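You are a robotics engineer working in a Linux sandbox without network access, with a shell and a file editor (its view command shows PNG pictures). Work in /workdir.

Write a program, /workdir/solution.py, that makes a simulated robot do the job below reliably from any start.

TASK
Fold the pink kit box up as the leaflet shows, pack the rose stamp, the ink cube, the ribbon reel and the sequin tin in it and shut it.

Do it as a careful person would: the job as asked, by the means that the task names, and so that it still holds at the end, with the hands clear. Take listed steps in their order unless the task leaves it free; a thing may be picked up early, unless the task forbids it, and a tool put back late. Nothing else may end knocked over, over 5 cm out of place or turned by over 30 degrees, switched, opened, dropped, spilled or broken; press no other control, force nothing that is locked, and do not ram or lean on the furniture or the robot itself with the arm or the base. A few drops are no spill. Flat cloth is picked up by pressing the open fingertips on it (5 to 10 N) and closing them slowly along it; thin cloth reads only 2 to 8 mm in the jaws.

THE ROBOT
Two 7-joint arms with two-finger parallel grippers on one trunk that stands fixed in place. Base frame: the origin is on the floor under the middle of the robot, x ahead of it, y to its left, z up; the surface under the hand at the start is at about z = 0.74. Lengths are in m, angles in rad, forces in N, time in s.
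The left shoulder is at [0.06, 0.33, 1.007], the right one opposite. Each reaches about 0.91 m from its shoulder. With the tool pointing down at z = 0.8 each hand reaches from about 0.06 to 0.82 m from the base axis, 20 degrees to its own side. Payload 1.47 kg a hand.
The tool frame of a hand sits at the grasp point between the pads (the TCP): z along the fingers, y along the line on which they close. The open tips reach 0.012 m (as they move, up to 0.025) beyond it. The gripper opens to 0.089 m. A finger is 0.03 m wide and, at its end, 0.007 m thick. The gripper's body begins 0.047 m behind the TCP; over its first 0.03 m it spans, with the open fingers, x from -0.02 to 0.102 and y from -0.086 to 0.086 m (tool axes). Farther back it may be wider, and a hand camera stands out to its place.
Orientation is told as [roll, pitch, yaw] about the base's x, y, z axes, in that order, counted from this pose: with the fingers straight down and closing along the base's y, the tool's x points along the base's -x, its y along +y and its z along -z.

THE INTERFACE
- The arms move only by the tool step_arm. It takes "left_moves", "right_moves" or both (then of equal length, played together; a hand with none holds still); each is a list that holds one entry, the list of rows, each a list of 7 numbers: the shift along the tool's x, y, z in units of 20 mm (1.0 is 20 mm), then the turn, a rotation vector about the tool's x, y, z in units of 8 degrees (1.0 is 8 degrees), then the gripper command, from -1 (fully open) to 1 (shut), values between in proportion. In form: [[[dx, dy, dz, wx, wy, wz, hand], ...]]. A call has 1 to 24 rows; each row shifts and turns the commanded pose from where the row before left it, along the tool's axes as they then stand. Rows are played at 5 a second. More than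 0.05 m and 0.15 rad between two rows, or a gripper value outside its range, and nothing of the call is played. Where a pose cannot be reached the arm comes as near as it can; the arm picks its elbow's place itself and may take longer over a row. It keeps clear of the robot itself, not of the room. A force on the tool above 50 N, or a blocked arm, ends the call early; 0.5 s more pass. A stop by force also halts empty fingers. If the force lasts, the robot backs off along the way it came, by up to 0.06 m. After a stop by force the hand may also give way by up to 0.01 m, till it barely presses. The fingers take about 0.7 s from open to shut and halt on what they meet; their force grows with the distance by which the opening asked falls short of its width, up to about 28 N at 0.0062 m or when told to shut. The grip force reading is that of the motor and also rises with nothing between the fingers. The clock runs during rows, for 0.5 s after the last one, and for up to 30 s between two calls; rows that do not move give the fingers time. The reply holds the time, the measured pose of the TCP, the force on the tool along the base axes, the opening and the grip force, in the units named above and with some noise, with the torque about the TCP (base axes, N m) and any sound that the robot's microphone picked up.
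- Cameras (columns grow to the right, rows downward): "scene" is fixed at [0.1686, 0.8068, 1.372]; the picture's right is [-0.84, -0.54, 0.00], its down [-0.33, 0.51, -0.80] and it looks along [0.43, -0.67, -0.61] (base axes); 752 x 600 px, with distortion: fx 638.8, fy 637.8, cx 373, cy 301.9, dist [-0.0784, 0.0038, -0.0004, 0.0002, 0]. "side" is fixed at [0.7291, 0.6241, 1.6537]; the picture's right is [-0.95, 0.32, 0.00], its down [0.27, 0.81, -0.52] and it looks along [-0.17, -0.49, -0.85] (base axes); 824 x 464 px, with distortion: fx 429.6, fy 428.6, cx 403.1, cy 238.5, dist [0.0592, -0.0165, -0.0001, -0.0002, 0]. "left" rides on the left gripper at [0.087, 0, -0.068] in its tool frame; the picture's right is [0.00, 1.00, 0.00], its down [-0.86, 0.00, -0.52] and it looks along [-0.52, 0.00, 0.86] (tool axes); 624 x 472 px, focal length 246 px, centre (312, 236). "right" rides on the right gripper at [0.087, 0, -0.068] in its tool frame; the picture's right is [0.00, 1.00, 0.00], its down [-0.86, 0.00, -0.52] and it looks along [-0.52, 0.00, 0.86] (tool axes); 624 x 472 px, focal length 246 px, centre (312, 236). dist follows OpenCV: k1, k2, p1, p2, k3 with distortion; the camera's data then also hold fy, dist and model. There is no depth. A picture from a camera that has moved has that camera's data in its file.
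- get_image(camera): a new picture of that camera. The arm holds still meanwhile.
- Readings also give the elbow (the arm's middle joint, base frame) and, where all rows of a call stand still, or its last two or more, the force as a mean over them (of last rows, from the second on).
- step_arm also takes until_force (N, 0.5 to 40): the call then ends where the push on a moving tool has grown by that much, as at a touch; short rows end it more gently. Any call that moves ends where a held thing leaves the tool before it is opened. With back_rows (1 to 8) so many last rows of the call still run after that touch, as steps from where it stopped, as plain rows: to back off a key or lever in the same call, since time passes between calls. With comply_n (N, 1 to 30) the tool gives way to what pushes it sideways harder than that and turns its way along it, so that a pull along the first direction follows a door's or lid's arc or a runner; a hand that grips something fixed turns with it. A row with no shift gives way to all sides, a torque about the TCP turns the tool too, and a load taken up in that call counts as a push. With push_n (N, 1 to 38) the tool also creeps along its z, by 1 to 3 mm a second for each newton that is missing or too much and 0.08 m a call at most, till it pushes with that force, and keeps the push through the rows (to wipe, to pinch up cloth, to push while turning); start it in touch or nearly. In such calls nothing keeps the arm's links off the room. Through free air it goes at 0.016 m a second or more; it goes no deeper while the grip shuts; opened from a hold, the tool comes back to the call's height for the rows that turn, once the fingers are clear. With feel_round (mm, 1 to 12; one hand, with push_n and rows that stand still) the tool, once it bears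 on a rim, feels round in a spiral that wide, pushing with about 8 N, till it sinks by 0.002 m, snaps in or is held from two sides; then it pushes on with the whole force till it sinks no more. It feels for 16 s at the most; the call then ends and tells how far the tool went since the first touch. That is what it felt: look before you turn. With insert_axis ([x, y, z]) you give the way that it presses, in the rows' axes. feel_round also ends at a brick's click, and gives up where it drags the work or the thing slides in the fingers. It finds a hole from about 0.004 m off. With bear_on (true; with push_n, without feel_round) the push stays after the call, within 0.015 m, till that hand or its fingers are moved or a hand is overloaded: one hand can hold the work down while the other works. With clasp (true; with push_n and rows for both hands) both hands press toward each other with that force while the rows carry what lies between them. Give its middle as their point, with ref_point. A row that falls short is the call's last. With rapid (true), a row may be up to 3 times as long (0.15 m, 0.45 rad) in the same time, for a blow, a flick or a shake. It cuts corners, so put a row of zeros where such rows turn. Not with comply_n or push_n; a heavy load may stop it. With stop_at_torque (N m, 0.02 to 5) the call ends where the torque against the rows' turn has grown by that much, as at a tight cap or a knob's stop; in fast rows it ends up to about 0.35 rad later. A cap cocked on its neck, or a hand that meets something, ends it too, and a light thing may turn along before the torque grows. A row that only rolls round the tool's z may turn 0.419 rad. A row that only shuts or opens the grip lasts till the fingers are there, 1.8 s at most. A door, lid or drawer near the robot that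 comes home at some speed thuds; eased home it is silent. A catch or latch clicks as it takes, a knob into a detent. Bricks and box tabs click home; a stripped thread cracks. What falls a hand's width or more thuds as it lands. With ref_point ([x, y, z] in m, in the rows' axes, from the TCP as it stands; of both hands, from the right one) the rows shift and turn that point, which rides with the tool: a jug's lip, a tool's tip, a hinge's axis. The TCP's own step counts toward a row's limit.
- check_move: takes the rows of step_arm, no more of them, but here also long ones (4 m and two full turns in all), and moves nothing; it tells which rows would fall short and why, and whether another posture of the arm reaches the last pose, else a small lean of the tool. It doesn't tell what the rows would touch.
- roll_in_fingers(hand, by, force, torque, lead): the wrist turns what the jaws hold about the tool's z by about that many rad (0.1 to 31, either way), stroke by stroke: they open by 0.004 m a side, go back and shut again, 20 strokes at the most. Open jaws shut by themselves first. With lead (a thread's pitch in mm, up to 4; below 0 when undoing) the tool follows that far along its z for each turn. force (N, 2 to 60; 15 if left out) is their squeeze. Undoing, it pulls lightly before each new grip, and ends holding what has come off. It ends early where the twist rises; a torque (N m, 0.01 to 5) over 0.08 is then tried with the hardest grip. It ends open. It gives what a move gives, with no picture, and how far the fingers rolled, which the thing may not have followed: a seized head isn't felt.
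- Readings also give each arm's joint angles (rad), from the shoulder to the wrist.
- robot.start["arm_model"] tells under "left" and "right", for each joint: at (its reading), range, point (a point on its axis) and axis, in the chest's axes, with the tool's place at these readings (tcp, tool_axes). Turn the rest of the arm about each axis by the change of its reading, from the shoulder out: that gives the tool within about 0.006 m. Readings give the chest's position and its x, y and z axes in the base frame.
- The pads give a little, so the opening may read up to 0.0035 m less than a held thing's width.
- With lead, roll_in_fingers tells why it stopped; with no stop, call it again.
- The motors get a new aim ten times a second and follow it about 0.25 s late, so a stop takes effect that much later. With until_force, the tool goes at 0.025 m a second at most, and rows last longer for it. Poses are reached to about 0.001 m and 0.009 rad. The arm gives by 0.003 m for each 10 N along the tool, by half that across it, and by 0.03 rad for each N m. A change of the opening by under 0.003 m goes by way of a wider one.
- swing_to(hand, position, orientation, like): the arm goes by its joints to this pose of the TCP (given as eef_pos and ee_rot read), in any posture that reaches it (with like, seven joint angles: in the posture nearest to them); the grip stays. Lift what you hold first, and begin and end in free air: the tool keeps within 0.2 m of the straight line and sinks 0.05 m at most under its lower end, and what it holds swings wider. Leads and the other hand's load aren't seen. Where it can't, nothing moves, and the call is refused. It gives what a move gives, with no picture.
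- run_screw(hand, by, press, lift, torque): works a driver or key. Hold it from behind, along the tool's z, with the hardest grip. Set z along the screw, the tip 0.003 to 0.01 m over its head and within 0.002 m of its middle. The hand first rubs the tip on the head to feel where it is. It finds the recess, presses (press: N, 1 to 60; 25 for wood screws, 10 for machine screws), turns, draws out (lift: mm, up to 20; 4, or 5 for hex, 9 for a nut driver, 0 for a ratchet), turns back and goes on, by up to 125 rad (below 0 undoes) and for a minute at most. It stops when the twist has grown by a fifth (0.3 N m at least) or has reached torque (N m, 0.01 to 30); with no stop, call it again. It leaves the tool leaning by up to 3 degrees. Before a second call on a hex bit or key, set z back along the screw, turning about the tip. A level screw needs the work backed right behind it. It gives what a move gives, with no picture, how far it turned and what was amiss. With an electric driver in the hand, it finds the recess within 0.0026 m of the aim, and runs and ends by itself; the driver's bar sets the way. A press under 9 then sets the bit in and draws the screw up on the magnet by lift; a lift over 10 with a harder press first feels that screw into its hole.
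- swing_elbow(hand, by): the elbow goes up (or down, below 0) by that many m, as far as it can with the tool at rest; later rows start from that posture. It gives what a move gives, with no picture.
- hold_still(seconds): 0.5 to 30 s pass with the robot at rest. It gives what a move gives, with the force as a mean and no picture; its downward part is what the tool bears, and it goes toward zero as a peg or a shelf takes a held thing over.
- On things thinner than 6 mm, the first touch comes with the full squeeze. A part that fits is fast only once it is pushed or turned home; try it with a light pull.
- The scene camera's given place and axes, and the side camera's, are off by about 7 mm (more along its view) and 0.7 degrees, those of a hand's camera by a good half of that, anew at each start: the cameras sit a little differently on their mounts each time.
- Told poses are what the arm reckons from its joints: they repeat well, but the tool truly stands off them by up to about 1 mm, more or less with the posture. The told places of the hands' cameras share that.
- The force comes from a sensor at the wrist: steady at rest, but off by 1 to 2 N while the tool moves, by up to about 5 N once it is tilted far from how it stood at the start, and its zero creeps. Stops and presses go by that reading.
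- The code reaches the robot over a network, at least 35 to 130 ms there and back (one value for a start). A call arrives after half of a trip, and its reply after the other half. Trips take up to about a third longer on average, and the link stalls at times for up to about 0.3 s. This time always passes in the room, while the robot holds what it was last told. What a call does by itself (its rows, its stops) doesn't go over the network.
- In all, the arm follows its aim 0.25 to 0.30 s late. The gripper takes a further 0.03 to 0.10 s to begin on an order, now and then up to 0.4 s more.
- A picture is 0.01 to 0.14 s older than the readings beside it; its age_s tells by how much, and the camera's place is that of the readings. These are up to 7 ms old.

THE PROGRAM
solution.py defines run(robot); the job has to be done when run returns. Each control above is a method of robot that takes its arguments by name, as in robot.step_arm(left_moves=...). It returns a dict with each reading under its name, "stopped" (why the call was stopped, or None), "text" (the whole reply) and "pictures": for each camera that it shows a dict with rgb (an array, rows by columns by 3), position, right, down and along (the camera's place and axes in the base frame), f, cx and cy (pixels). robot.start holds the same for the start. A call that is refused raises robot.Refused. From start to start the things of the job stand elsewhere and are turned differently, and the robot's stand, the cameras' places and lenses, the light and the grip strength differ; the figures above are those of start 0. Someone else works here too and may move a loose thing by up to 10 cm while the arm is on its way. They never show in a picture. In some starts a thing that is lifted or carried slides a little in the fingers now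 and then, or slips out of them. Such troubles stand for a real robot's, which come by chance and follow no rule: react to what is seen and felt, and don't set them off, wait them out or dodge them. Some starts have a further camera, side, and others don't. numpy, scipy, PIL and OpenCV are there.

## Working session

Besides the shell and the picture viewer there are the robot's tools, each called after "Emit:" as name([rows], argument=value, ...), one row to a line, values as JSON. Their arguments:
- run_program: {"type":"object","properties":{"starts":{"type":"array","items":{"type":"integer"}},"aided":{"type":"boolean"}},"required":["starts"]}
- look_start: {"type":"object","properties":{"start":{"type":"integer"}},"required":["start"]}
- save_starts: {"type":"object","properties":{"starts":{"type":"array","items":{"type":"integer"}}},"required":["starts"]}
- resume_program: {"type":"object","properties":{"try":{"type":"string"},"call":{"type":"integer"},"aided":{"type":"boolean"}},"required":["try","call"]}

Start 0 reads:
t: 0.0
left_eef_pos: [0.4056, 0.2221, 1.0721]
left_ee_rot: [0.0, 0.002, 0.0]
left_wrist_force: [0.0, 0.0, 0.0]
left_moment: [0.0, 0.0, 0.0]
left_finger_gap: 0.089
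left_grip_force: 0.0
left_joint angles: [0.915, -0.457, -0.482, 2.122, -0.208, 1.435, -2.637]
left_elbow: [0.026, 0.4141, 1.2898]
right_eef_pos: [0.4345, -0.1596, 1.0568]
right_ee_rot: [0.0, -0.002, 0.0]
right_wrist_force: [0.0, 0.0, 0.0]
right_moment: [0.0, 0.0, 0.0]
right_finger_gap: 0.089
right_grip_force: 0.1
right_joint angles: [1.492, -0.401, -0.885, 2.014, -0.314, 1.398, -2.436]
right_elbow: [0.0941, -0.4171, 1.2899]
chest position: [0.0, -0.0001, 1.007]
chest axes: [[1.0, -0.0002, 0.0], [0.0002, 1.0, 0.0], [0.0, 0.0, 1.0]]
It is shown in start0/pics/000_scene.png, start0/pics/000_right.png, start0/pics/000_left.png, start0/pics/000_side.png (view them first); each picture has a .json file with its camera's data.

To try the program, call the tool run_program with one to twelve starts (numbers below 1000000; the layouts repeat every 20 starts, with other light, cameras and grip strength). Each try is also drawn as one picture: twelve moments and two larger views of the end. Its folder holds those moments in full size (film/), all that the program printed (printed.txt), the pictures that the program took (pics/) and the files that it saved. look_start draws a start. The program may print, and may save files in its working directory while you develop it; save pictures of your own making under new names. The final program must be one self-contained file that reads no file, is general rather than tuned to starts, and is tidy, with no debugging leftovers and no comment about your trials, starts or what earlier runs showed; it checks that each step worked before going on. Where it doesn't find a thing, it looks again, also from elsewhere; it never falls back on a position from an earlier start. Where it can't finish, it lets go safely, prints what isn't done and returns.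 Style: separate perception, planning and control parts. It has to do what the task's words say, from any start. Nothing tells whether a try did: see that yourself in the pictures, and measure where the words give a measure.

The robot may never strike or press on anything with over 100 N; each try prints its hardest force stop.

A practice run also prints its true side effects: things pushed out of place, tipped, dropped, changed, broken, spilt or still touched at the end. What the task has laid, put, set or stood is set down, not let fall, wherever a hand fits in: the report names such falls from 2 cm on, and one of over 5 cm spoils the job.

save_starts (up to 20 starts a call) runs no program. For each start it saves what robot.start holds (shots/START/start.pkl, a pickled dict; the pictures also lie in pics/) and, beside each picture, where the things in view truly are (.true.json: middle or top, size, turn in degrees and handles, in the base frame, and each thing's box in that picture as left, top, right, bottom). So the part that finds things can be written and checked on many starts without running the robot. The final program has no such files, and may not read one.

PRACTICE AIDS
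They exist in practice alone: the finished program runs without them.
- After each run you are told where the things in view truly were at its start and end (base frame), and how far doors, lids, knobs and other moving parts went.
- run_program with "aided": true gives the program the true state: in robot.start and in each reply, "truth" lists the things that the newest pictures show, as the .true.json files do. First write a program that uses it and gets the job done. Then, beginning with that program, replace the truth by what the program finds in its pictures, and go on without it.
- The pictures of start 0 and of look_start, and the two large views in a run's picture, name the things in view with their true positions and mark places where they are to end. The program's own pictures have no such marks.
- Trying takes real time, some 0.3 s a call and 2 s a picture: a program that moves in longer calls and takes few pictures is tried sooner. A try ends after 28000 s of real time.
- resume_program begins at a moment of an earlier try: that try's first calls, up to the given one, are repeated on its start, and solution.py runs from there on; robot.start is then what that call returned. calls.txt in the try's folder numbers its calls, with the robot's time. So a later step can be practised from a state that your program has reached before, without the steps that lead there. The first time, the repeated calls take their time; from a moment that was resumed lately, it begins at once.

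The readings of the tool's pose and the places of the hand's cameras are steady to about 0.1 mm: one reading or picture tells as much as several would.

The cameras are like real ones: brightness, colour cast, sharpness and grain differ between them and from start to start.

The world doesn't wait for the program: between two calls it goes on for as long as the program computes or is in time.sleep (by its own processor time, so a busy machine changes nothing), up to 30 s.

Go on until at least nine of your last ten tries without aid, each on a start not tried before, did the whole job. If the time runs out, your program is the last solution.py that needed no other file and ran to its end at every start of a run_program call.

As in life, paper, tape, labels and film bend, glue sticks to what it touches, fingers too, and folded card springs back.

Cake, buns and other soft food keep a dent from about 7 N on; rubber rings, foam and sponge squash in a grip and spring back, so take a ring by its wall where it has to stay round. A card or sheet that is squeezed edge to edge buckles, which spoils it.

```bash
cd /workdir; ls -laR . | head -60; for f in start0/pics/*.json; do echo $f; cat $f; echo; done; nproc; free -g; python3 -V; pip list 2>/dev/null
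```

```text
.:
total 16
drwxr-xr-x  4 agent agent 4096 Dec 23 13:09 .
drwxr-xr-x 22 root  root  4096 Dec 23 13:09 ..
drwxr-xr-x  2 agent agent 4096 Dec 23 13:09 pics
drwxr-xr-x  3 agent agent 4096 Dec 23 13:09 start0

./pics:
total 8
drwxr-xr-x 2 agent agent 4096 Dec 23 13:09 .
drwxr-xr-x 4 agent agent 4096 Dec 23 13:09 ..

./start0:
total 12
drwxr-xr-x 3 agent agent 4096 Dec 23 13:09 .
drwxr-xr-x 4 agent agent 4096 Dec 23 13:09 ..
drwxr-xr-x 2 agent agent 4096 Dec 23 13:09 pics

./start0/pics:
total 2084
drwxr-xr-x 2 agent agent   4096 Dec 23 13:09 .
drwxr-xr-x 3 agent agent   4096 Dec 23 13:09 ..
-rw-r--r-- 1 agent agent    193 Jan  1  1970 000_left.json
-rw-r--r-- 1 agent agent 468603 Jan  1  1970 000_left.png
-rw-r--r-- 1 agent agent    193 Jan  1  1970 000_right.json
-rw-r--r-- 1 agent agent 469939 Jan  1  1970 000_right.png
-rw-r--r-- 1 agent agent    277 Jan  1  1970 000_scene.json
-rw-r--r-- 1 agent agent 707702 Jan  1  1970 000_scene.png
-rw-r--r-- 1 agent agent    277 Jan  1  1970 000_side.json
-rw-r--r-- 1 agent agent 457788 Jan  1  1970 000_side.png
start0/pics/000_left.json
{"position": [0.3197, 0.222, 1.1401], "right": [0.0002, 1.0, 0.001], "down": [0.8557, -0.0006, 0.5176], "along": [0.5176, 0.0008, -0.8557], "f": 245.7, "cx": 312.0, "cy": 236.0, "age_s": 0.026}
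start0/pics/000_right.json
{"position": [0.3484, -0.1588, 1.125], "right": [0.0003, 1.0, 0.0001], "down": [0.8543, -0.0003, 0.5197], "along": [0.5197, -0.0, -0.8543], "f": 245.7, "cx": 312.0, "cy": 236.0, "age_s": 0.032}
start0/pics/000_scene.json
{"position": [0.1686, 0.8068, 1.372], "right": [-0.8403, -0.5421, 0.0], "down": [-0.3281, 0.5086, -0.7961], "along": [0.4316, -0.6689, -0.6052], "f": 638.8, "cx": 373.0, "cy": 301.9, "fy": 637.8, "dist": [-0.0784, 0.0038, -0.0004, 0.0002, 0], "model": "radial", "age_s": 0.036}
start0/pics/000_side.json
{"position": [0.7291, 0.6241, 1.6537], "right": [-0.9466, 0.3224, 0.0], "down": [0.2748, 0.8069, -0.5229], "along": [-0.1686, -0.495, -0.8524], "f": 429.6, "cx": 403.1, "cy": 238.5, "fy": 428.6, "dist": [0.0592, -0.0165, -0.0001, -0.0002, 0], "model": "radial", "age_s": 0.041}
2
               total        used        free      shared  buff/cache   available
Mem:               3           0           3           0           0           3
Swap:              0           0           0
Python 3.13.15
```

View /workdir/start0/pics/000_scene.png

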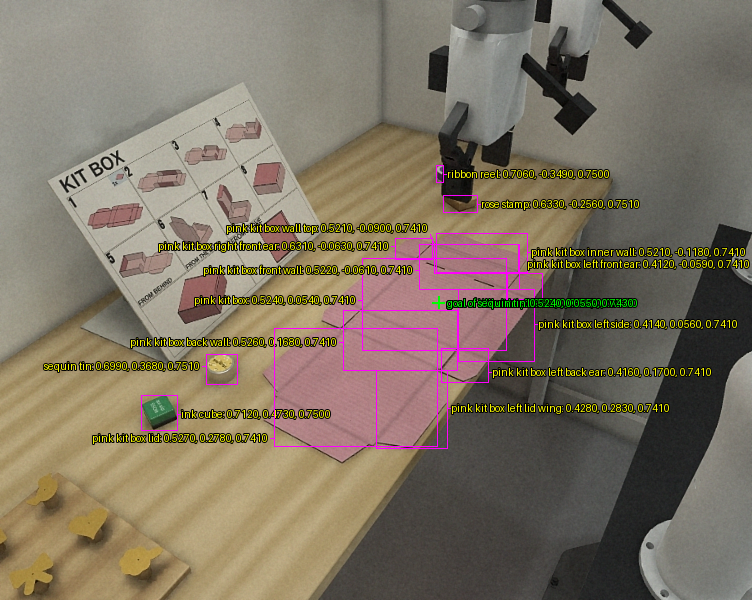

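View /workdir/start0/pics/000_right.png

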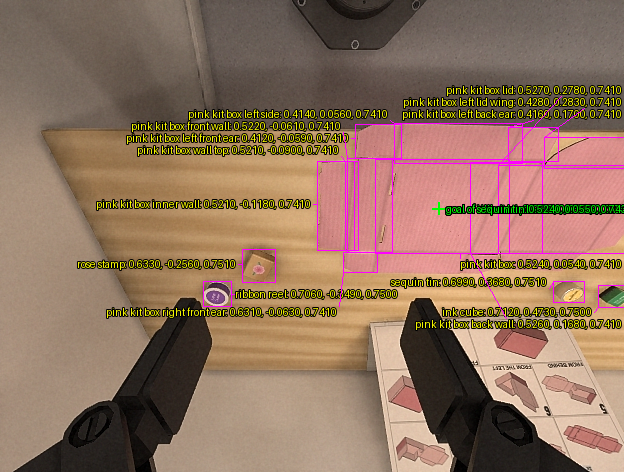

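View /workdir/start0/pics/000_left.png

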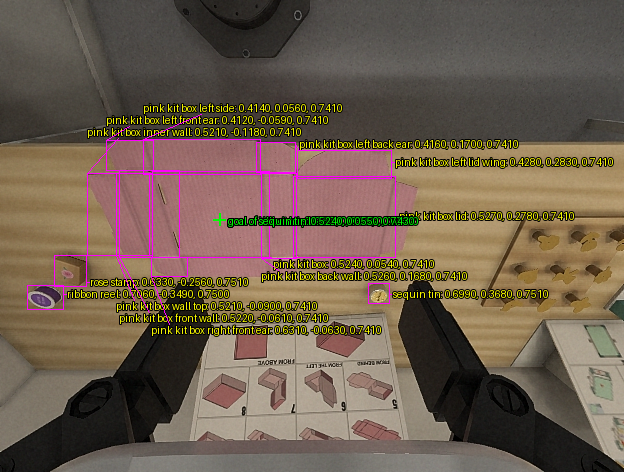

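View /workdir/start0/pics/000_side.png

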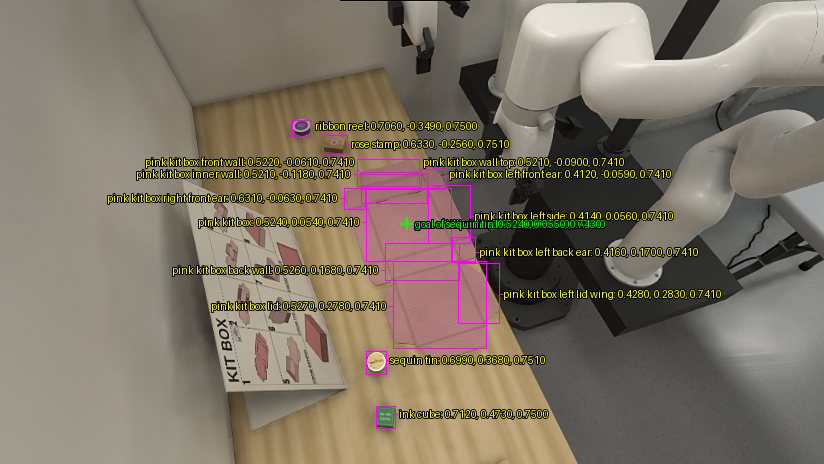

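Emit:
save_starts(starts=[0,1,2,3,4,5,6,7,8,9,10,11,12,13,14,15,16,17,18,19])

```text
shots/0: start.pkl, pics/000_scene.true.json, pics/000_right.true.json, pics/000_left.true.json, pics/000_side.true.json
shots/1: start.pkl, pics/000_scene.true.json, pics/000_right.true.json, pics/000_left.true.json, pics/000_side.true.json
shots/2: start.pkl, pics/000_scene.true.json, pics/000_right.true.json, pics/000_left.true.json, pics/000_side.true.json
shots/3: start.pkl, pics/000_scene.true.json, pics/000_right.true.json, pics/000_left.true.json, pics/000_side.true.json
shots/4: start.pkl, pics/000_scene.true.json, pics/000_right.true.json, pics/000_left.true.json, pics/000_side.true.json
shots/5: start.pkl, pics/000_scene.true.json, pics/000_right.true.json, pics/000_left.true.json, pics/000_side.true.json
shots/6: start.pkl, pics/000_scene.true.json, pics/000_right.true.json, pics/000_left.true.json, pics/000_side.true.json
shots/7: start.pkl, pics/000_scene.true.json, pics/000_right.true.json, pics/000_left.true.json, pics/000_side.true.json
shots/8: start.pkl, pics/000_scene.true.json, pics/000_right.true.json, pics/000_left.true.json, pics/000_side.true.json
shots/9: start.pkl, pics/000_scene.true.json, pics/000_right.true.json, pics/000_left.true.json, pics/000_side.true.json
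shots/10: start.pkl, pics/000_scene.true.json, pics/000_right.true.json, pics/000_left.true.json, pics/000_side.true.json
shots/11: start.pkl, pics/000_scene.true.json, pics/000_right.true.json, pics/000_left.true.json, pics/000_side.true.json
shots/12: start.pkl, pics/000_scene.true.json, pics/000_right.true.json, pics/000_left.true.json, pics/000_side.true.json
shots/13: start.pkl, pics/000_scene.true.json, pics/000_right.true.json, pics/000_left.true.json, pics/000_side.true.json
shots/14: start.pkl, pics/000_scene.true.json, pics/000_right.true.json, pics/000_left.true.json, pics/000_side.true.json
shots/15: start.pkl, pics/000_scene.true.json, pics/000_right.true.json, pics/000_left.true.json, pics/000_side.true.json
shots/16: start.pkl, pics/000_scene.true.json, pics/000_right.true.json, pics/000_left.true.json, pics/000_side.true.json
shots/17: start.pkl, pics/000_scene.true.json, pics/000_right.true.json, pics/000_left.true.json, pics/000_side.true.json
shots/18: start.pkl, pics/000_scene.true.json, pics/000_right.true.json, pics/000_left.true.json, pics/000_side.true.json
shots/19: start.pkl, pics/000_scene.true.json, pics/000_right.true.json, pics/000_left.true.json, pics/000_side.true.json
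```

```bash
cd /workdir; ls -la shots/0 shots/0/pics; cat shots/0/pics/000_scene.true.json; echo; python3 -c "
import pickle
d=pickle.load(open('shots/0/start.pkl','rb'))
for k,v in d.items():
    if k=='pictures':
        for c,p in v.items(): print(c,{a:(b if a!='rgb' else b.shape) for a,b in p.items()})
    else: print(k,':',v)
import cv2,scipy,numpy; print(cv2.__version__,scipy.__version__,numpy.__version__)
"; python3 -c "import matplotlib"; python3 -c "import mujoco"; which gcc g++ cc
```

```text
shots/0:
total 4188
drwxr-xr-x  3 agent agent    4096 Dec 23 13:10 .
drwxr-xr-x 22 agent agent    4096 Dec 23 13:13 ..
drwxr-xr-x  2 agent agent    4096 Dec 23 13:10 pics
-rw-r--r--  1 agent agent 4273006 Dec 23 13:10 start.pkl

shots/0/pics:
total 2096
drwxr-xr-x 2 agent agent   4096 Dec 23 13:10 .
drwxr-xr-x 3 agent agent   4096 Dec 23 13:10 ..
-rw-r--r-- 1 agent agent    193 Jan  1  1970 000_left.json
-rw-r--r-- 1 agent agent 465558 Jan  1  1970 000_left.png
-rw-r--r-- 1 agent agent   3280 Jan  1  1970 000_left.true.json
-rw-r--r-- 1 agent agent    193 Jan  1  1970 000_right.json
-rw-r--r-- 1 agent agent 465291 Jan  1  1970 000_right.png
-rw-r--r-- 1 agent agent   3314 Jan  1  1970 000_right.true.json
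-rw-r--r-- 1 agent agent    277 Jan  1  1970 000_scene.json
-rw-r--r-- 1 agent agent 721752 Jan  1  1970 000_scene.png
-rw-r--r-- 1 agent agent   3314 Jan  1  1970 000_scene.true.json
-rw-r--r-- 1 agent agent    277 Jan  1  1970 000_side.json
-rw-r--r-- 1 agent agent 445825 Jan  1  1970 000_side.png
-rw-r--r-- 1 agent agent   3314 Jan  1  1970 000_side.true.json
{"time_s": 0.0, "things": [{"name": "pink kit box", "centre": [0.524, 0.054, 0.741], "size": [0.168, 0.178, 0.003], "yaw": -1.0, "tilt": 0, "foot_top_z": [0.74, 0.743], "box": [362, 258, 506, 350]}, {"name": "rose stamp", "centre": [0.633, -0.256, 0.751], "size": [0.056, 0.044, 0.022], "yaw": -27.0, "tilt": 0, "foot_top_z": [0.74, 0.762], "box": [443, 195, 477, 212]}, {"name": "pink kit box inside", "top": [0.524, 0.055, 0.743], "size": [0.141, 0.141], "yaw": -1.0}, {"name": "ink cube", "centre": [0.712, 0.473, 0.75], "size": [0.034, 0.034, 0.021], "yaw": -23.0, "tilt": 0, "foot_top_z": [0.74, 0.761], "box": [141, 395, 177, 430]}, {"name": "ribbon reel", "centre": [0.706, -0.349, 0.75], "size": [0.05, 0.05, 0.02], "yaw": 157.0, "tilt": 0, "foot_top_z": [0.74, 0.76], "box": [436, 165, 443, 182]}, {"name": "sequin tin", "centre": [0.699, 0.368, 0.751], "size": [0.041, 0.041, 0.022], "yaw": -4.0, "tilt": 0, "foot_top_z": [0.74, 0.762], "box": [206, 354, 237, 384]}, {"name": "pink kit box inner wall", "centre": [0.521, -0.118, 0.741], "handles": [[0.52, -0.135, 0.741]], "moves": "turns", "axis": [-1.0, 0.02, 0.0], "pivot": [0.521, -0.093, 0.741], "now": -0.0, "shut_open": [90.0, 0.0], "box": [436, 233, 527, 272]}, {"name": "pink kit box left front ear", "centre": [0.412, -0.059, 0.741], "handles": [[0.422, -0.082, 0.741]], "moves": "turns", "axis": [-1.0, 0.02, 0.0], "pivot": [0.412, -0.03, 0.741], "now": -0.0, "shut_open":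 [90.0, 0.0], "box": [507, 273, 542, 299]}, {"name": "pink kit box left back ear", "centre": [0.416, 0.17, 0.741], "handles": [[0.427, 0.192, 0.741]], "moves": "turns", "axis": [1.0, -0.02, 0.0], "pivot": [0.415, 0.141, 0.741], "now": 0.0, "shut_open": [90.0, 0.0], "box": [441, 348, 488, 382]}, {"name": "pink kit box wall top", "centre": [0.521, -0.09, 0.741], "moves": "turns", "axis": [-1.0, 0.02, 0.0], "pivot": [0.521, -0.086, 0.741], "now": -0.0, "shut_open": [90.0, 0.0], "box": [434, 244, 518, 273]}, {"name": "pink kit box left lid wing", "centre": [0.428, 0.283, 0.741], "handles": [[0.413, 0.295, 0.741]], "moves": "turns", "axis": [0.02, 1.0, 0.0], "pivot": [0.448, 0.279, 0.741], "now": 0.0, "shut_open": [90.0, 0.0], "box": [376, 370, 447, 448]}, {"name": "pink kit box front wall", "centre": [0.522, -0.061, 0.741], "moves": "turns", "axis": [-1.0, 0.02, 0.0], "pivot": [0.522, -0.035, 0.741], "now": -0.0, "shut_open": [90.0, 0.0], "box": [419, 244, 519, 289]}, {"name": "pink kit box back wall", "centre": [0.526, 0.168, 0.741], "moves": "turns", "axis": [1.0, -0.02, 0.0], "pivot": [0.525, 0.143, 0.741], "now": -0.0, "shut_open": [90.0, 0.0], "box": [343, 310, 457, 370]}, {"name": "pink kit box lid", "centre": [0.527, 0.278, 0.741], "moves": "turns", "axis": [1.0, -0.02, 0.0], "pivot": [0.526, 0.194, 0.741], "now": 0.0, "shut_open": [90.0, 0.0], "box": [274, 328, 437, 446]}, {"name": "pink kit box left side", "centre": [0.414, 0.056, 0.741], "moves": "turns", "axis": [0.02, 1.0, 0.0], "pivot": [0.44, 0.055, 0.741], "now": -0.0, "shut_open": [90.0, 0.0], "box": [458, 289, 534, 361]}, {"name": "pink kit box right front ear", "centre": [0.631, -0.063, 0.741], "handles": [[0.626, -0.086, 0.741]], "moves": "turns", "axis": [-1.0, 0.02, 0.0], "pivot": [0.632, -0.034, 0.741],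 "now": -0.0, "shut_open": [90.0, 0.0], "box": [395, 238, 432, 259]}]}
stopped : None
text : t: 0.0
left_eef_pos: [0.4056, 0.2221, 1.0721]
left_ee_rot: [0.0, 0.002, 0.0]
left_wrist_force: [0.0, 0.0, 0.0]
left_moment: [0.0, 0.0, 0.0]
left_finger_gap: 0.089
left_grip_force: 0.0
left_joint angles: [0.915, -0.457, -0.482, 2.122, -0.208, 1.435, -2.637]
left_elbow: [0.026, 0.4141, 1.2898]
right_eef_pos: [0.4345, -0.1596, 1.0568]
right_ee_rot: [0.0, -0.002, 0.0]
right_wrist_force: [0.0, 0.0, 0.0]
right_moment: [0.0, 0.0, 0.0]
right_finger_gap: 0.089
right_grip_force: 0.1
right_joint angles: [1.492, -0.401, -0.885, 2.014, -0.314, 1.398, -2.436]
right_elbow: [0.0941, -0.4171, 1.2899]
chest position: [0.0, -0.0001, 1.007]
chest axes: [[1.0, -0.0002, 0.0], [0.0002, 1.0, 0.0], [0.0, 0.0, 1.0]]
t : 0.0
left_eef_pos : [0.4056, 0.2221, 1.0721]
left_ee_rot : [0.0, 0.002, 0.0]
left_wrist_force : [0.0, 0.0, 0.0]
left_moment : [0.0, 0.0, 0.0]
left_finger_gap : 0.089
left_grip_force : 0.0
left_joint angles : [0.915, -0.457, -0.482, 2.122, -0.208, 1.435, -2.637]
left_elbow : [0.026, 0.4141, 1.2898]
right_eef_pos : [0.4345, -0.1596, 1.0568]
right_ee_rot : [0.0, -0.002, 0.0]
right_wrist_force : [0.0, 0.0, 0.0]
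right_moment : [0.0, 0.0, 0.0]
right_finger_gap : 0.089
right_grip_force : 0.1
right_joint angles : [1.492, -0.401, -0.885, 2.014, -0.314, 1.398, -2.436]
right_elbow : [0.0941, -0.4171, 1.2899]
chest position : [0.0, -0.0001, 1.007]
chest axes : [[1.0, -0.0002, 0.0], [0.0002, 1.0, 0.0], [0.0, 0.0, 1.0]]
scene {'position': array([0.1686, 0.8068, 1.372 ]), 'right': array([-0.8403, -0.5421,  0.    ]), 'down': array([-0.3281,  0.5086, -0.7961]), 'along': array([ 0.4316, -0.6689, -0.6052]), 'f': 638.8, 'cx': 373.0, 'cy': 301.9, 'fy': 637.8, 'dist': array([-0.0784,  0.0038, -0.0004,  0.0002,  0.    ]), 'model': 'radial', 'age_s': 0.036, 'rgb': (600, 752, 3)}
right {'position': array([ 0.3484, -0.1588,  1.125 ]), 'right': array([3.e-04, 1.e+00, 1.e-04]), 'down': array([ 8.543e-01, -3.000e-04,  5.197e-01]), 'along': array([ 0.5197, -0.    , -0.8543]), 'f': 245.7, 'cx': 312.0, 'cy': 236.0, 'age_s': 0.032, 'rgb': (472, 624, 3)}
left {'position': array([0.3197, 0.222 , 1.1401]), 'right': array([2.e-04, 1.e+00, 1.e-03]), 'down': array([ 8.557e-01, -6.000e-04,  5.176e-01]), 'along': array([ 5.176e-01,  8.000e-04, -8.557e-01]), 'f': 245.7, 'cx': 312.0, 'cy': 236.0, 'age_s': 0.026, 'rgb': (472, 624, 3)}
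side {'position': array([0.7291, 0.6241, 1.6537]), 'right': array([-0.9466,  0.3224,  0.    ]), 'down': array([ 0.2748,  0.8069, -0.5229]), 'along': array([-0.1686, -0.495 , -0.8524]), 'f': 429.6, 'cx': 403.1, 'cy': 238.5, 'fy': 428.6, 'dist': array([ 0.0592, -0.0165, -0.0001, -0.0002,  0.    ]), 'model': 'radial', 'age_s': 0.041, 'rgb': (464, 824, 3)}
arm_model : {'left': {'at': [0.91438, -0.45745, -0.48084, 2.12232, -0.20735, 1.43466, -2.63667], 'range': [[-3.05433, 3.05433], [-2.02458, 2.05949], [-3.05433, 3.05433], [-0.05236, 3.15905], [-3.05433, 3.05433], [-1.65806, 3.10669], [-3.05433, 3.05433]], 'point': [[0.06, 0.33, 0.0], [0.06, 0.33, 0.0], [-0.019, 0.4325, 0.2629], [0.0257, 0.4143, 0.2834], [0.3394, 0.259, 0.3118], [0.3394, 0.259, 0.3118], [0.4058, 0.2222, 0.2148]], 'axis': [[0.0, 0.0, -1.0], [0.7922, 0.6103, 0.0], [0.2696, -0.3499, -0.8971], [0.4491, 0.8698, -0.2043], [-0.8668, 0.4796, 0.1365], [0.4841, 0.875, -0.0004], [0.0009, 0.0, 1.0]], 'slides': [False, False, False, False, False, False, False], 'tcp': [0.4057, 0.2222, 0.065], 'tool_axes': [[-1.0, 0.0004, 0.0009], [0.0004, 1.0, 0.0], [-0.0009, 0.0, -1.0]]}, 'right': {'at': [1.49295, -0.4023, -0.88506, 2.01394, -0.31398, 1.39836, -2.43665], 'range': [[-3.05433, 3.05433], [-2.02458, 2.05949], [-3.05433, 3.05433], [-0.05236, 3.15905], [-3.05433, 3.05433], [-1.65806, 3.10669], [-3.05433, 3.05433]], 'point': [[0.06, -0.33, 0.0], [0.06, -0.33, 0.0], [0.0511, -0.4444, 0.2696], [0.094, -0.417, 0.2826], [0.3762, -0.2086, 0.2968], [0.3762, -0.2086, 0.2968], [0.4343, -0.1594, 0.1999]], 'axis': [[0.0, 0.0, 1.0], [-0.997, 0.0777, 0.0], [-0.0304, -0.3903, 0.9202], [-0.576, 0.7592, 0.303], [0.751, 0.6379, -0.1706], [-0.6476, 0.762, -0.0015], [0.0017, -0.0005, -1.0]], 'slides': [False, False, False, False, False, False,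 False], 'tcp': [0.4345, -0.1595, 0.0501], 'tool_axes': [[-1.0, 0.0006, -0.0017], [0.0006, 1.0, -0.0005], [0.0017, -0.0005, -1.0]]}}
4.12.0 1.16.1 2.3.5Traceback (most recent call last):
  File "<string>", line 1, in <module>
    import matplotlib
ModuleNotFoundError: No module named 'matplotlib'
which: no gcc in (/usr/local/sbin:/usr/local/bin:/usr/sbin:/usr/bin:/sbin:/bin)
which: no g++ in (/usr/local/sbin:/usr/local/bin:/usr/sbin:/usr/bin:/sbin:/bin)
which: no cc in (/usr/local/sbin:/usr/local/bin:/usr/sbin:/usr/bin:/sbin:/bin)
```

```bash
cd /workdir; python3 -c "import mujoco; print(mujoco.__version__)"; cat > summ.py <<'E'
import json,glob,pickle,numpy as np
def truth(s):
    T={}
    for f in glob.glob(f'/workdir/shots/{s}/pics/*.true.json'):
        for t in json.load(open(f))['things']: T[t['name']]=t
    return T
if __name__=='__main__':
  for s in range(20):
    T=truth(s); d=pickle.load(open(f'shots/{s}/start.pkl','rb'))
    print(s,list(d['pictures']),d['left_eef_pos'],d['right_eef_pos'],d['chest position'],d['pictures']['scene']['position'])
    for n,t in T.items():
        if 'moves' not in t: print('   ',n,t.get('centre',t.get('top')),t['size'],t['yaw'],t.get('foot_top_z'))
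    print('   ',[n.replace('pink kit box ','') for n,t in T.items() if 'moves' in t])
E
python3 summ.py
```

```text
3.10.0
0 ['scene', 'right', 'left', 'side'] [0.4056, 0.2221, 1.0721] [0.4345, -0.1596, 1.0568] [0.0, -0.0001, 1.007] [0.1686 0.8068 1.372 ]
    pink kit box [0.524, 0.054, 0.741] [0.168, 0.178, 0.003] -1.0 [0.74, 0.743]
    rose stamp [0.633, -0.256, 0.751] [0.056, 0.044, 0.022] -27.0 [0.74, 0.762]
    pink kit box inside [0.524, 0.055, 0.743] [0.141, 0.141] -1.0 None
    ink cube [0.712, 0.473, 0.75] [0.034, 0.034, 0.021] -23.0 [0.74, 0.761]
    ribbon reel [0.706, -0.349, 0.75] [0.05, 0.05, 0.02] 157.0 [0.74, 0.76]
    sequin tin [0.699, 0.368, 0.751] [0.041, 0.041, 0.022] -4.0 [0.74, 0.762]
    ['inner wall', 'left front ear', 'left back ear', 'wall top', 'left lid wing', 'front wall', 'back wall', 'lid', 'left side', 'right front ear']
1 ['scene', 'right', 'left', 'side'] [0.3956, 0.2398, 1.0816] [0.4403, -0.1424, 0.9995] [-0.0001, -0.0003, 1.007] [0.2631 0.7789 1.4022]
    pink kit box [0.602, 0.02, 0.741] [0.168, 0.178, 0.003] 28.0 [0.74, 0.743]
    rose stamp [0.58, -0.246, 0.751] [0.056, 0.044, 0.022] -69.0 [0.74, 0.762]
    pink kit box inside [0.601, 0.021, 0.743] [0.141, 0.141] 28.0 None
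    ink cube [0.538, 0.414, 0.75] [0.034, 0.034, 0.021] 71.0 [0.74, 0.761]
    ribbon reel [0.684, -0.296, 0.75] [0.05, 0.05, 0.02] -28.0 [0.74, 0.76]
    sequin tin [0.605, 0.447, 0.751] [0.041, 0.041, 0.022] -49.0 [0.74, 0.762]
    ['left front ear', 'left side', 'left back ear', 'front wall', 'left lid wing', 'wall top', 'lid flap', 'inner wall', 'lid', 'back wall']
2 ['scene', 'right', 'left', 'side'] [0.4321, 0.1663, 1.025] [0.4089, -0.2171, 1.0749] [0.0, 0.0002, 1.0069] [0.7307 0.8686 1.7482]
    pink kit box [0.489, -0.114, 0.741] [0.168, 0.178, 0.003] -11.0 [0.74, 0.743]
    rose stamp [0.367, -0.418, 0.751] [0.056, 0.044, 0.022] -129.0 [0.74, 0.762]
    pink kit box inside [0.489, -0.113, 0.743] [0.141, 0.141] -11.0 None
    ink cube [0.622, 0.267, 0.75] [0.034, 0.034, 0.021] -94.0 [0.74, 0.761]
    ribbon reel [0.7, -0.311, 0.75] [0.05, 0.05, 0.02] 133.0 [0.74, 0.76]
    sequin tin [0.45, 0.303, 0.751] [0.041, 0.041, 0.022] 160.0 [0.74, 0.762]
    ['left lid wing', 'lid', 'lid flap', 'left back ear', 'left front ear', 'front wall', 'back wall', 'wall top', 'inner wall', 'right lid wing']
3 ['scene', 'right', 'left', 'side'] [0.5679, 0.2034, 0.9832] [0.3949, -0.2411, 1.047] [0.0, 0.0001, 1.0071] [0.4181 0.9621 1.6341]
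    pink kit box [0.52, -0.098, 0.741] [0.168, 0.178, 0.003] 2.0 [0.74, 0.743]
    rose stamp [0.61, -0.37, 0.751] [0.056, 0.044, 0.022] -9.0 [0.74, 0.762]
    pink kit box inside [0.52, -0.097, 0.743] [0.141, 0.141] 2.0 None
    ink cube [0.5, 0.326, 0.75] [0.034, 0.034, 0.021] -72.0 [0.74, 0.761]
    ribbon reel [0.579, -0.473, 0.75] [0.05, 0.05, 0.02] -74.0 [0.74, 0.76]
    sequin tin [0.689, 0.215, 0.751] [0.041, 0.041, 0.022] -61.0 [0.74, 0.762]
    ['lid flap', 'right lid wing', 'lid', 'left lid wing', 'left front ear', 'right back ear', 'back wall', 'wall top', 'front wall', 'inner wall']
4 ['scene', 'right', 'left', 'side'] [0.4724, 0.2913, 1.0818] [0.4306, -0.1698, 1.06] [0.0, 0.0, 1.007] [0.7465 0.8092 1.3719]
    pink kit box [0.485, 0.034, 0.741] [0.168, 0.178, 0.003] -11.0 [0.74, 0.743]
    rose stamp [0.511, -0.24, 0.751] [0.056, 0.044, 0.022] -14.0 [0.74, 0.762]
    pink kit box inside [0.486, 0.036, 0.743] [0.141, 0.141] -11.0 None
    ink cube [0.436, 0.46, 0.75] [0.034, 0.034, 0.021] 132.0 [0.74, 0.761]
    ribbon reel [0.581, -0.342, 0.75] [0.05, 0.05, 0.02] -125.0 [0.74, 0.76]
    sequin tin [0.359, 0.307, 0.751] [0.041, 0.041, 0.022] -141.0 [0.74, 0.762]
    ['inner wall', 'wall top', 'front wall', 'left lid wing', 'left front ear', 'lid', 'lid flap', 'right front ear', 'left back ear', 'back wall']
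5 ['scene', 'right', 'left', 'side'] [0.4514, 0.1016, 0.985] [0.4806, -0.2785, 0.9824] [-0.0001, 0.0001, 1.0071] [ 0.0191 -0.4583  1.6485]
    pink kit box [0.435, -0.121, 0.741] [0.168, 0.178, 0.003] -25.0 [0.74, 0.743]
    rose stamp [0.609, -0.454, 0.751] [0.056, 0.044, 0.022] 131.0 [0.74, 0.762]
    pink kit box inside [0.435, -0.119, 0.743] [0.141, 0.141] -25.0 None
    ink cube [0.354, 0.136, 0.75] [0.034, 0.034, 0.021] 129.0 [0.74, 0.761]
    ribbon reel [0.752, -0.273, 0.75] [0.05, 0.05, 0.02] -61.0 [0.74, 0.76]
    sequin tin [0.516, 0.325, 0.751] [0.041, 0.041, 0.022] -57.0 [0.74, 0.762]
    ['right front ear', 'left lid wing', 'lid', 'left back ear', 'front wall', 'wall top', 'inner wall', 'right side', 'back wall', 'lid flap']
6 ['scene', 'right', 'left', 'side'] [0.443, 0.1329, 1.0608] [0.5104, -0.2017, 0.9921] [0.0002, -0.0002, 1.0068] [0.2472 1.0259 1.743 ]
    pink kit box [0.549, -0.084, 0.741] [0.168, 0.178, 0.003] 15.0 [0.74, 0.743]
    rose stamp [0.443, -0.316, 0.751] [0.056, 0.044, 0.022] 130.0 [0.74, 0.762]
    pink kit box inside [0.549, -0.082, 0.743] [0.141, 0.141] 15.0 None
    ink cube [0.606, 0.311, 0.75] [0.034, 0.034, 0.021] -13.0 [0.74, 0.761]
    ribbon reel [0.774, -0.345, 0.75] [0.05, 0.05, 0.02] 152.0 [0.74, 0.76]
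    sequin tin [0.542, 0.454, 0.751] [0.041, 0.041, 0.022] 177.0 [0.74, 0.762]
    ['left front ear', 'front wall', 'wall top', 'inner wall', 'left side', 'right front ear', 'lid', 'left lid wing', 'right side', 'left back ear']
7 ['scene', 'right', 'left', 'side'] [0.4461, 0.1252, 1.0569] [0.4189, -0.1961, 1.0172] [-0.0, -0.0002, 1.0071] [0.7331 0.5356 1.6259]
    pink kit box [0.613, -0.076, 0.741] [0.168, 0.178, 0.003] -2.0 [0.74, 0.743]
    rose stamp [0.725, -0.317, 0.751] [0.056, 0.044, 0.022] -8.0 [0.74, 0.762]
    pink kit box inside [0.613, -0.074, 0.743] [0.141, 0.141] -2.0 None
    ink cube [0.508, 0.27, 0.75] [0.034, 0.034, 0.021] -64.0 [0.74, 0.761]
    ribbon reel [0.803, -0.329, 0.75] [0.05, 0.05, 0.02] -83.0 [0.74, 0.76]
    sequin tin [0.756, 0.303, 0.751] [0.041, 0.041, 0.022] 128.0 [0.74, 0.762]
    ['left front ear', 'left side', 'left lid wing', 'left back ear', 'front wall', 'wall top', 'inner wall', 'lid', 'back wall', 'lid flap']
8 ['scene', 'right', 'left', 'side'] [0.4496, 0.1096, 0.9742] [0.5939, -0.2867, 1.0013] [0.0, 0.0001, 1.007] [0.0632 0.9027 1.5397]
    pink kit box [0.475, -0.056, 0.741] [0.168, 0.178, 0.003] -7.0 [0.74, 0.743]
    rose stamp [0.708, -0.248, 0.751] [0.056, 0.044, 0.022] 102.0 [0.74, 0.762]
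    pink kit box inside [0.476, -0.055, 0.743] [0.141, 0.141] -7.0 None
    ink cube [0.623, 0.3, 0.75] [0.034, 0.034, 0.021] -83.0 [0.74, 0.761]
    ribbon reel [0.424, -0.424, 0.75] [0.05, 0.05, 0.02] -178.0 [0.74, 0.76]
    sequin tin [0.642, 0.032, 0.751] [0.041, 0.041, 0.022] 64.0 [0.74, 0.762]
    ['back wall', 'lid', 'left back ear', 'left lid wing', 'right front ear', 'right lid wing', 'right back ear', 'left side', 'lid flap', 'inner wall']
9 ['scene', 'right', 'left', 'side'] [0.4196, 0.195, 1.0563] [0.438, -0.149, 1.0189] [0.0, -0.0001, 1.0069] [0.2218 0.7998 1.3624]
    pink kit box [0.509, 0.027, 0.741] [0.168, 0.178, 0.003] -7.0 [0.74, 0.743]
    rose stamp [0.813, -0.184, 0.751] [0.056, 0.044, 0.022] 125.0 [0.74, 0.762]
    pink kit box inside [0.509, 0.029, 0.743] [0.141, 0.141] -7.0 None
    ink cube [0.491, 0.424, 0.75] [0.034, 0.034, 0.021] 20.0 [0.74, 0.761]
    ribbon reel [0.661, -0.372, 0.75] [0.05, 0.05, 0.02] -18.0 [0.74, 0.76]
    sequin tin [0.56, 0.439, 0.751] [0.041, 0.041, 0.022] -154.0 [0.74, 0.762]
    ['inner wall', 'wall top', 'front wall', 'left front ear', 'left back ear', 'left lid wing', 'right front ear', 'back wall', 'left side', 'lid']
10 ['scene', 'right', 'left', 'side'] [0.434, 0.1608, 1.0325] [0.4223, -0.1894, 1.0723] [-0.0, 0.0, 1.007] [0.7954 0.446  1.6705]
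    pink kit box [0.601, -0.088, 0.741] [0.168, 0.178, 0.003] 13.0 [0.74, 0.743]
    rose stamp [0.845, -0.311, 0.751] [0.056, 0.044, 0.022] 9.0 [0.74, 0.762]
    pink kit box inside [0.601, -0.086, 0.743] [0.141, 0.141] 13.0 None
    ink cube [0.471, 0.322, 0.75] [0.034, 0.034, 0.021] 133.0 [0.74, 0.761]
    ribbon reel [0.562, -0.433, 0.75] [0.05, 0.05, 0.02] 44.0 [0.74, 0.76]
    sequin tin [0.797, 0.29, 0.751] [0.041, 0.041, 0.022] -170.0 [0.74, 0.762]
    ['left lid wing', 'lid flap', 'lid', 'left back ear', 'left front ear', 'left side', 'back wall', 'right lid wing', 'front wall', 'wall top']
11 ['scene', 'right', 'left', 'side'] [0.3887, 0.0478, 1.0588] [0.4119, -0.3306, 1.0301] [-0.0, 0.0001, 1.007] [0.1795 0.6354 1.5141]
    pink kit box [0.512, -0.18, 0.741] [0.168, 0.178, 0.003] 4.0 [0.74, 0.743]
    rose stamp [0.444, -0.434, 0.751] [0.056, 0.044, 0.022] 93.0 [0.74, 0.762]
    pink kit box inside [0.512, -0.178, 0.743] [0.141, 0.141] 4.0 None
    ink cube [0.375, 0.199, 0.75] [0.034, 0.034, 0.021] 161.0 [0.74, 0.761]
    ribbon reel [0.722, -0.356, 0.75] [0.05, 0.05, 0.02] -134.0 [0.74, 0.76]
    sequin tin [0.491, 0.354, 0.751] [0.041, 0.041, 0.022] -32.0 [0.74, 0.762]
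    ['left front ear', 'wall top', 'inner wall', 'front wall', 'left lid wing', 'left side', 'lid', 'left back ear', 'lid flap', 'back wall']
12 ['scene', 'right', 'left', 'side'] [0.4395, 0.1453, 1.064] [0.414, -0.2063, 1.082] [0.0, 0.0002, 1.0069] [-0.0847  1.2565  1.7606]
    pink kit box [0.639, -0.079, 0.741] [0.168, 0.178, 0.003] 10.0 [0.74, 0.743]
    rose stamp [0.728, -0.427, 0.751] [0.056, 0.044, 0.022] -86.0 [0.74, 0.762]
    pink kit box inside [0.639, -0.077, 0.743] [0.141, 0.141] 10.0 None
    ink cube [0.692, 0.365, 0.75] [0.034, 0.034, 0.021] 88.0 [0.74, 0.761]
    ribbon reel [0.549, -0.31, 0.75] [0.05, 0.05, 0.02] 59.0 [0.74, 0.76]
    sequin tin [0.617, 0.391, 0.751] [0.041, 0.041, 0.022] 91.0 [0.74, 0.762]
    ['left lid wing', 'left back ear', 'lid', 'left front ear', 'lid flap', 'left side', 'back wall', 'right lid wing', 'front wall', 'wall top']
13 ['scene', 'right', 'left', 'side'] [0.5322, 0.0965, 1.0004] [0.394, -0.2431, 1.0555] [-0.0, 0.0, 1.007] [0.2553 0.6878 1.3793]
    pink kit box [0.57, -0.095, 0.741] [0.168, 0.178, 0.003] 29.0 [0.74, 0.743]
    rose stamp [0.471, -0.373, 0.751] [0.056, 0.044, 0.022] 142.0 [0.74, 0.762]
    pink kit box inside [0.569, -0.093, 0.743] [0.141, 0.141] 29.0 None
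    ink cube [0.459, 0.326, 0.75] [0.034, 0.034, 0.021] -14.0 [0.74, 0.761]
    ribbon reel [0.593, -0.399, 0.75] [0.05, 0.05, 0.02] -54.0 [0.74, 0.76]
    sequin tin [0.659, 0.185, 0.751] [0.041, 0.041, 0.022] -22.0 [0.74, 0.762]
    box leaflet [0.828, 0.111, 0.873] [0.42, 0.193, 0.265] -86.0 [0.74, 1.005]
    ['right lid wing', 'lid', 'right back ear', 'back wall', 'lid flap', 'left lid wing', 'left back ear', 'right side', 'left side']
14 ['scene', 'right', 'left', 'side'] [0.4672, 0.2597, 0.9849] [0.4887, -0.1175, 0.9749] [-0.0001, 0.0001, 1.007] [0.6528 0.6096 1.6704]
    pink kit box [0.579, 0.024, 0.741] [0.168, 0.178, 0.003] -20.0 [0.74, 0.743]
    rose stamp [0.666, -0.245, 0.751] [0.056, 0.044, 0.022] 63.0 [0.74, 0.762]
    pink kit box inside [0.58, 0.026, 0.743] [0.141, 0.141] -20.0 None
    ink cube [0.687, 0.43, 0.75] [0.034, 0.034, 0.021] -151.0 [0.74, 0.761]
    ribbon reel [0.505, -0.288, 0.75] [0.05, 0.05, 0.02] 51.0 [0.74, 0.76]
    sequin tin [0.504, 0.466, 0.751] [0.041, 0.041, 0.022] -116.0 [0.74, 0.762]
    ['inner wall', 'wall top', 'front wall', 'left front ear', 'left lid wing', 'left back ear', 'right front ear', 'left side', 'lid', 'back wall']
15 ['scene', 'right', 'left', 'side'] [0.4703, 0.2539, 0.986] [0.5437, -0.2186, 0.9748] [0.0001, -0.0, 1.0069] [0.6629 0.6796 1.5681]
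    pink kit box [0.497, 0.007, 0.741] [0.168, 0.178, 0.003] -17.0 [0.74, 0.743]
    rose stamp [0.668, -0.41, 0.751] [0.056, 0.044, 0.022] 106.0 [0.74, 0.762]
    pink kit box inside [0.498, 0.008, 0.743] [0.141, 0.141] -17.0 None
    ink cube [0.62, 0.405, 0.75] [0.034, 0.034, 0.021] -169.0 [0.74, 0.761]
    ribbon reel [0.455, -0.281, 0.75] [0.05, 0.05, 0.02] 141.0 [0.74, 0.76]
    sequin tin [0.562, 0.425, 0.751] [0.041, 0.041, 0.022] 178.0 [0.74, 0.762]
    ['left lid wing', 'right front ear', 'inner wall', 'lid', 'wall top', 'left back ear', 'front wall', 'lid flap', 'back wall', 'right side']
16 ['scene', 'right', 'left', 'side'] [0.4536, 0.2199, 0.9923] [0.5012, -0.2657, 0.9718] [0.0001, 0.0, 1.0069] [0.7136 0.6099 1.557 ]
    pink kit box [0.523, -0.061, 0.741] [0.168, 0.178, 0.003] -13.0 [0.74, 0.743]
    rose stamp [0.699, -0.32, 0.751] [0.056, 0.044, 0.022] -107.0 [0.74, 0.762]
    pink kit box inside [0.523, -0.059, 0.743] [0.141, 0.141] -13.0 None
    ink cube [0.546, 0.396, 0.75] [0.034, 0.034, 0.021] 174.0 [0.74, 0.761]
    ribbon reel [0.475, -0.37, 0.75] [0.05, 0.05, 0.02] -87.0 [0.74, 0.76]
    sequin tin [0.473, 0.327, 0.751] [0.041, 0.041, 0.022] -17.0 [0.74, 0.762]
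    ['inner wall', 'wall top', 'front wall', 'left lid wing', 'right front ear', 'left front ear', 'lid', 'left back ear', 'lid flap', 'back wall']
17 ['scene', 'right', 'left', 'side'] [0.366, 0.1392, 1.0781] [0.4154, -0.2723, 1.0829] [0.0, -0.0002, 1.0071] [0.611  0.6883 1.4157]
    pink kit box [0.567, -0.015, 0.741] [0.168, 0.178, 0.003] -174.0 [0.74, 0.743]
    rose stamp [0.541, -0.428, 0.751] [0.056, 0.044, 0.022] 18.0 [0.74, 0.762]
    pink kit box inside [0.568, -0.017, 0.743] [0.141, 0.141] -174.0 None
    ink cube [0.54, 0.239, 0.75] [0.034, 0.034, 0.021] 62.0 [0.74, 0.761]
    ribbon reel [0.455, -0.435, 0.75] [0.05, 0.05, 0.02] -65.0 [0.74, 0.76]
    sequin tin [0.557, 0.35, 0.751] [0.041, 0.041, 0.022] -29.0 [0.74, 0.762]
    ['right front ear', 'right lid wing', 'right back ear', 'inner wall', 'lid', 'wall top', 'right side', 'front wall', 'lid flap', 'back wall']
18 ['scene', 'right', 'left', 'side'] [0.4048, 0.2241, 1.0602] [0.428, -0.1762, 1.0673] [-0.0001, -0.0001, 1.007] [0.3058 0.7082 1.5495]
    pink kit box [0.65, -0.005, 0.741] [0.168, 0.178, 0.003] 23.0 [0.74, 0.743]
    rose stamp [0.516, -0.282, 0.751] [0.056, 0.044, 0.022] 89.0 [0.74, 0.762]
    pink kit box inside [0.649, -0.004, 0.743] [0.141, 0.141] 23.0 None
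    ink cube [0.536, 0.461, 0.75] [0.034, 0.034, 0.021] 1.0 [0.74, 0.761]
    ribbon reel [0.665, -0.284, 0.75] [0.05, 0.05, 0.02] 167.0 [0.74, 0.76]
    sequin tin [0.647, 0.465, 0.751] [0.041, 0.041, 0.022] 98.0 [0.74, 0.762]
    ['left lid wing', 'lid flap', 'lid', 'left front ear', 'left side', 'left back ear', 'back wall', 'right lid wing', 'front wall', 'wall top']
19 ['scene', 'right', 'left', 'side'] [0.4247, 0.1843, 1.0406] [0.5267, -0.3245, 0.9805] [0.0, 0.0, 1.007] [0.6223 0.6745 1.4955]
    pink kit box [0.566, -0.111, 0.741] [0.168, 0.178, 0.003] 1.0 [0.74, 0.743]
    rose stamp [0.4, -0.274, 0.751] [0.056, 0.044, 0.022] 93.0 [0.74, 0.762]
    pink kit box inside [0.566, -0.109, 0.743] [0.141, 0.141] 1.0 None
    ink cube [0.594, 0.285, 0.75] [0.034, 0.034, 0.021] -11.0 [0.74, 0.761]
    ribbon reel [0.51, -0.376, 0.75] [0.05, 0.05, 0.02] 25.0 [0.74, 0.76]
    sequin tin [0.699, 0.372, 0.751] [0.041, 0.041, 0.022] 43.0 [0.74, 0.762]
    ['inner wall', 'wall top', 'front wall', 'left front ear', 'right front ear', 'left lid wing', 'left side', 'lid flap', 'lid', 'left back ear']
```

```bash
cd /workdir; mkdir -p v; python3 -c "
import cv2,numpy as np
im=cv2.imread('shots/0/pics/000_scene.png')
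src=np.float32([[48,179],[244,83],[324,240],[168,367]])
dst=np.float32([[0,0],[1400,0],[1400,1100],[0,1100]])
cv2.imwrite('v/leaf.png',cv2.warpPerspective(im,cv2.getPerspectiveTransform(src,dst),(1400,1100),flags=cv2.INTER_CUBIC))
ims=[cv2.resize(cv2.imread(f'shots/{s}/pics/000_scene.png'),(470,375),interpolation=cv2.INTER_AREA) for s in range(20)]
cv2.imwrite('v/all.png',np.vstack([np.hstack(ims[i*4:i*4+4]) for i in range(5)]))
"
```

```text
(no output)
```

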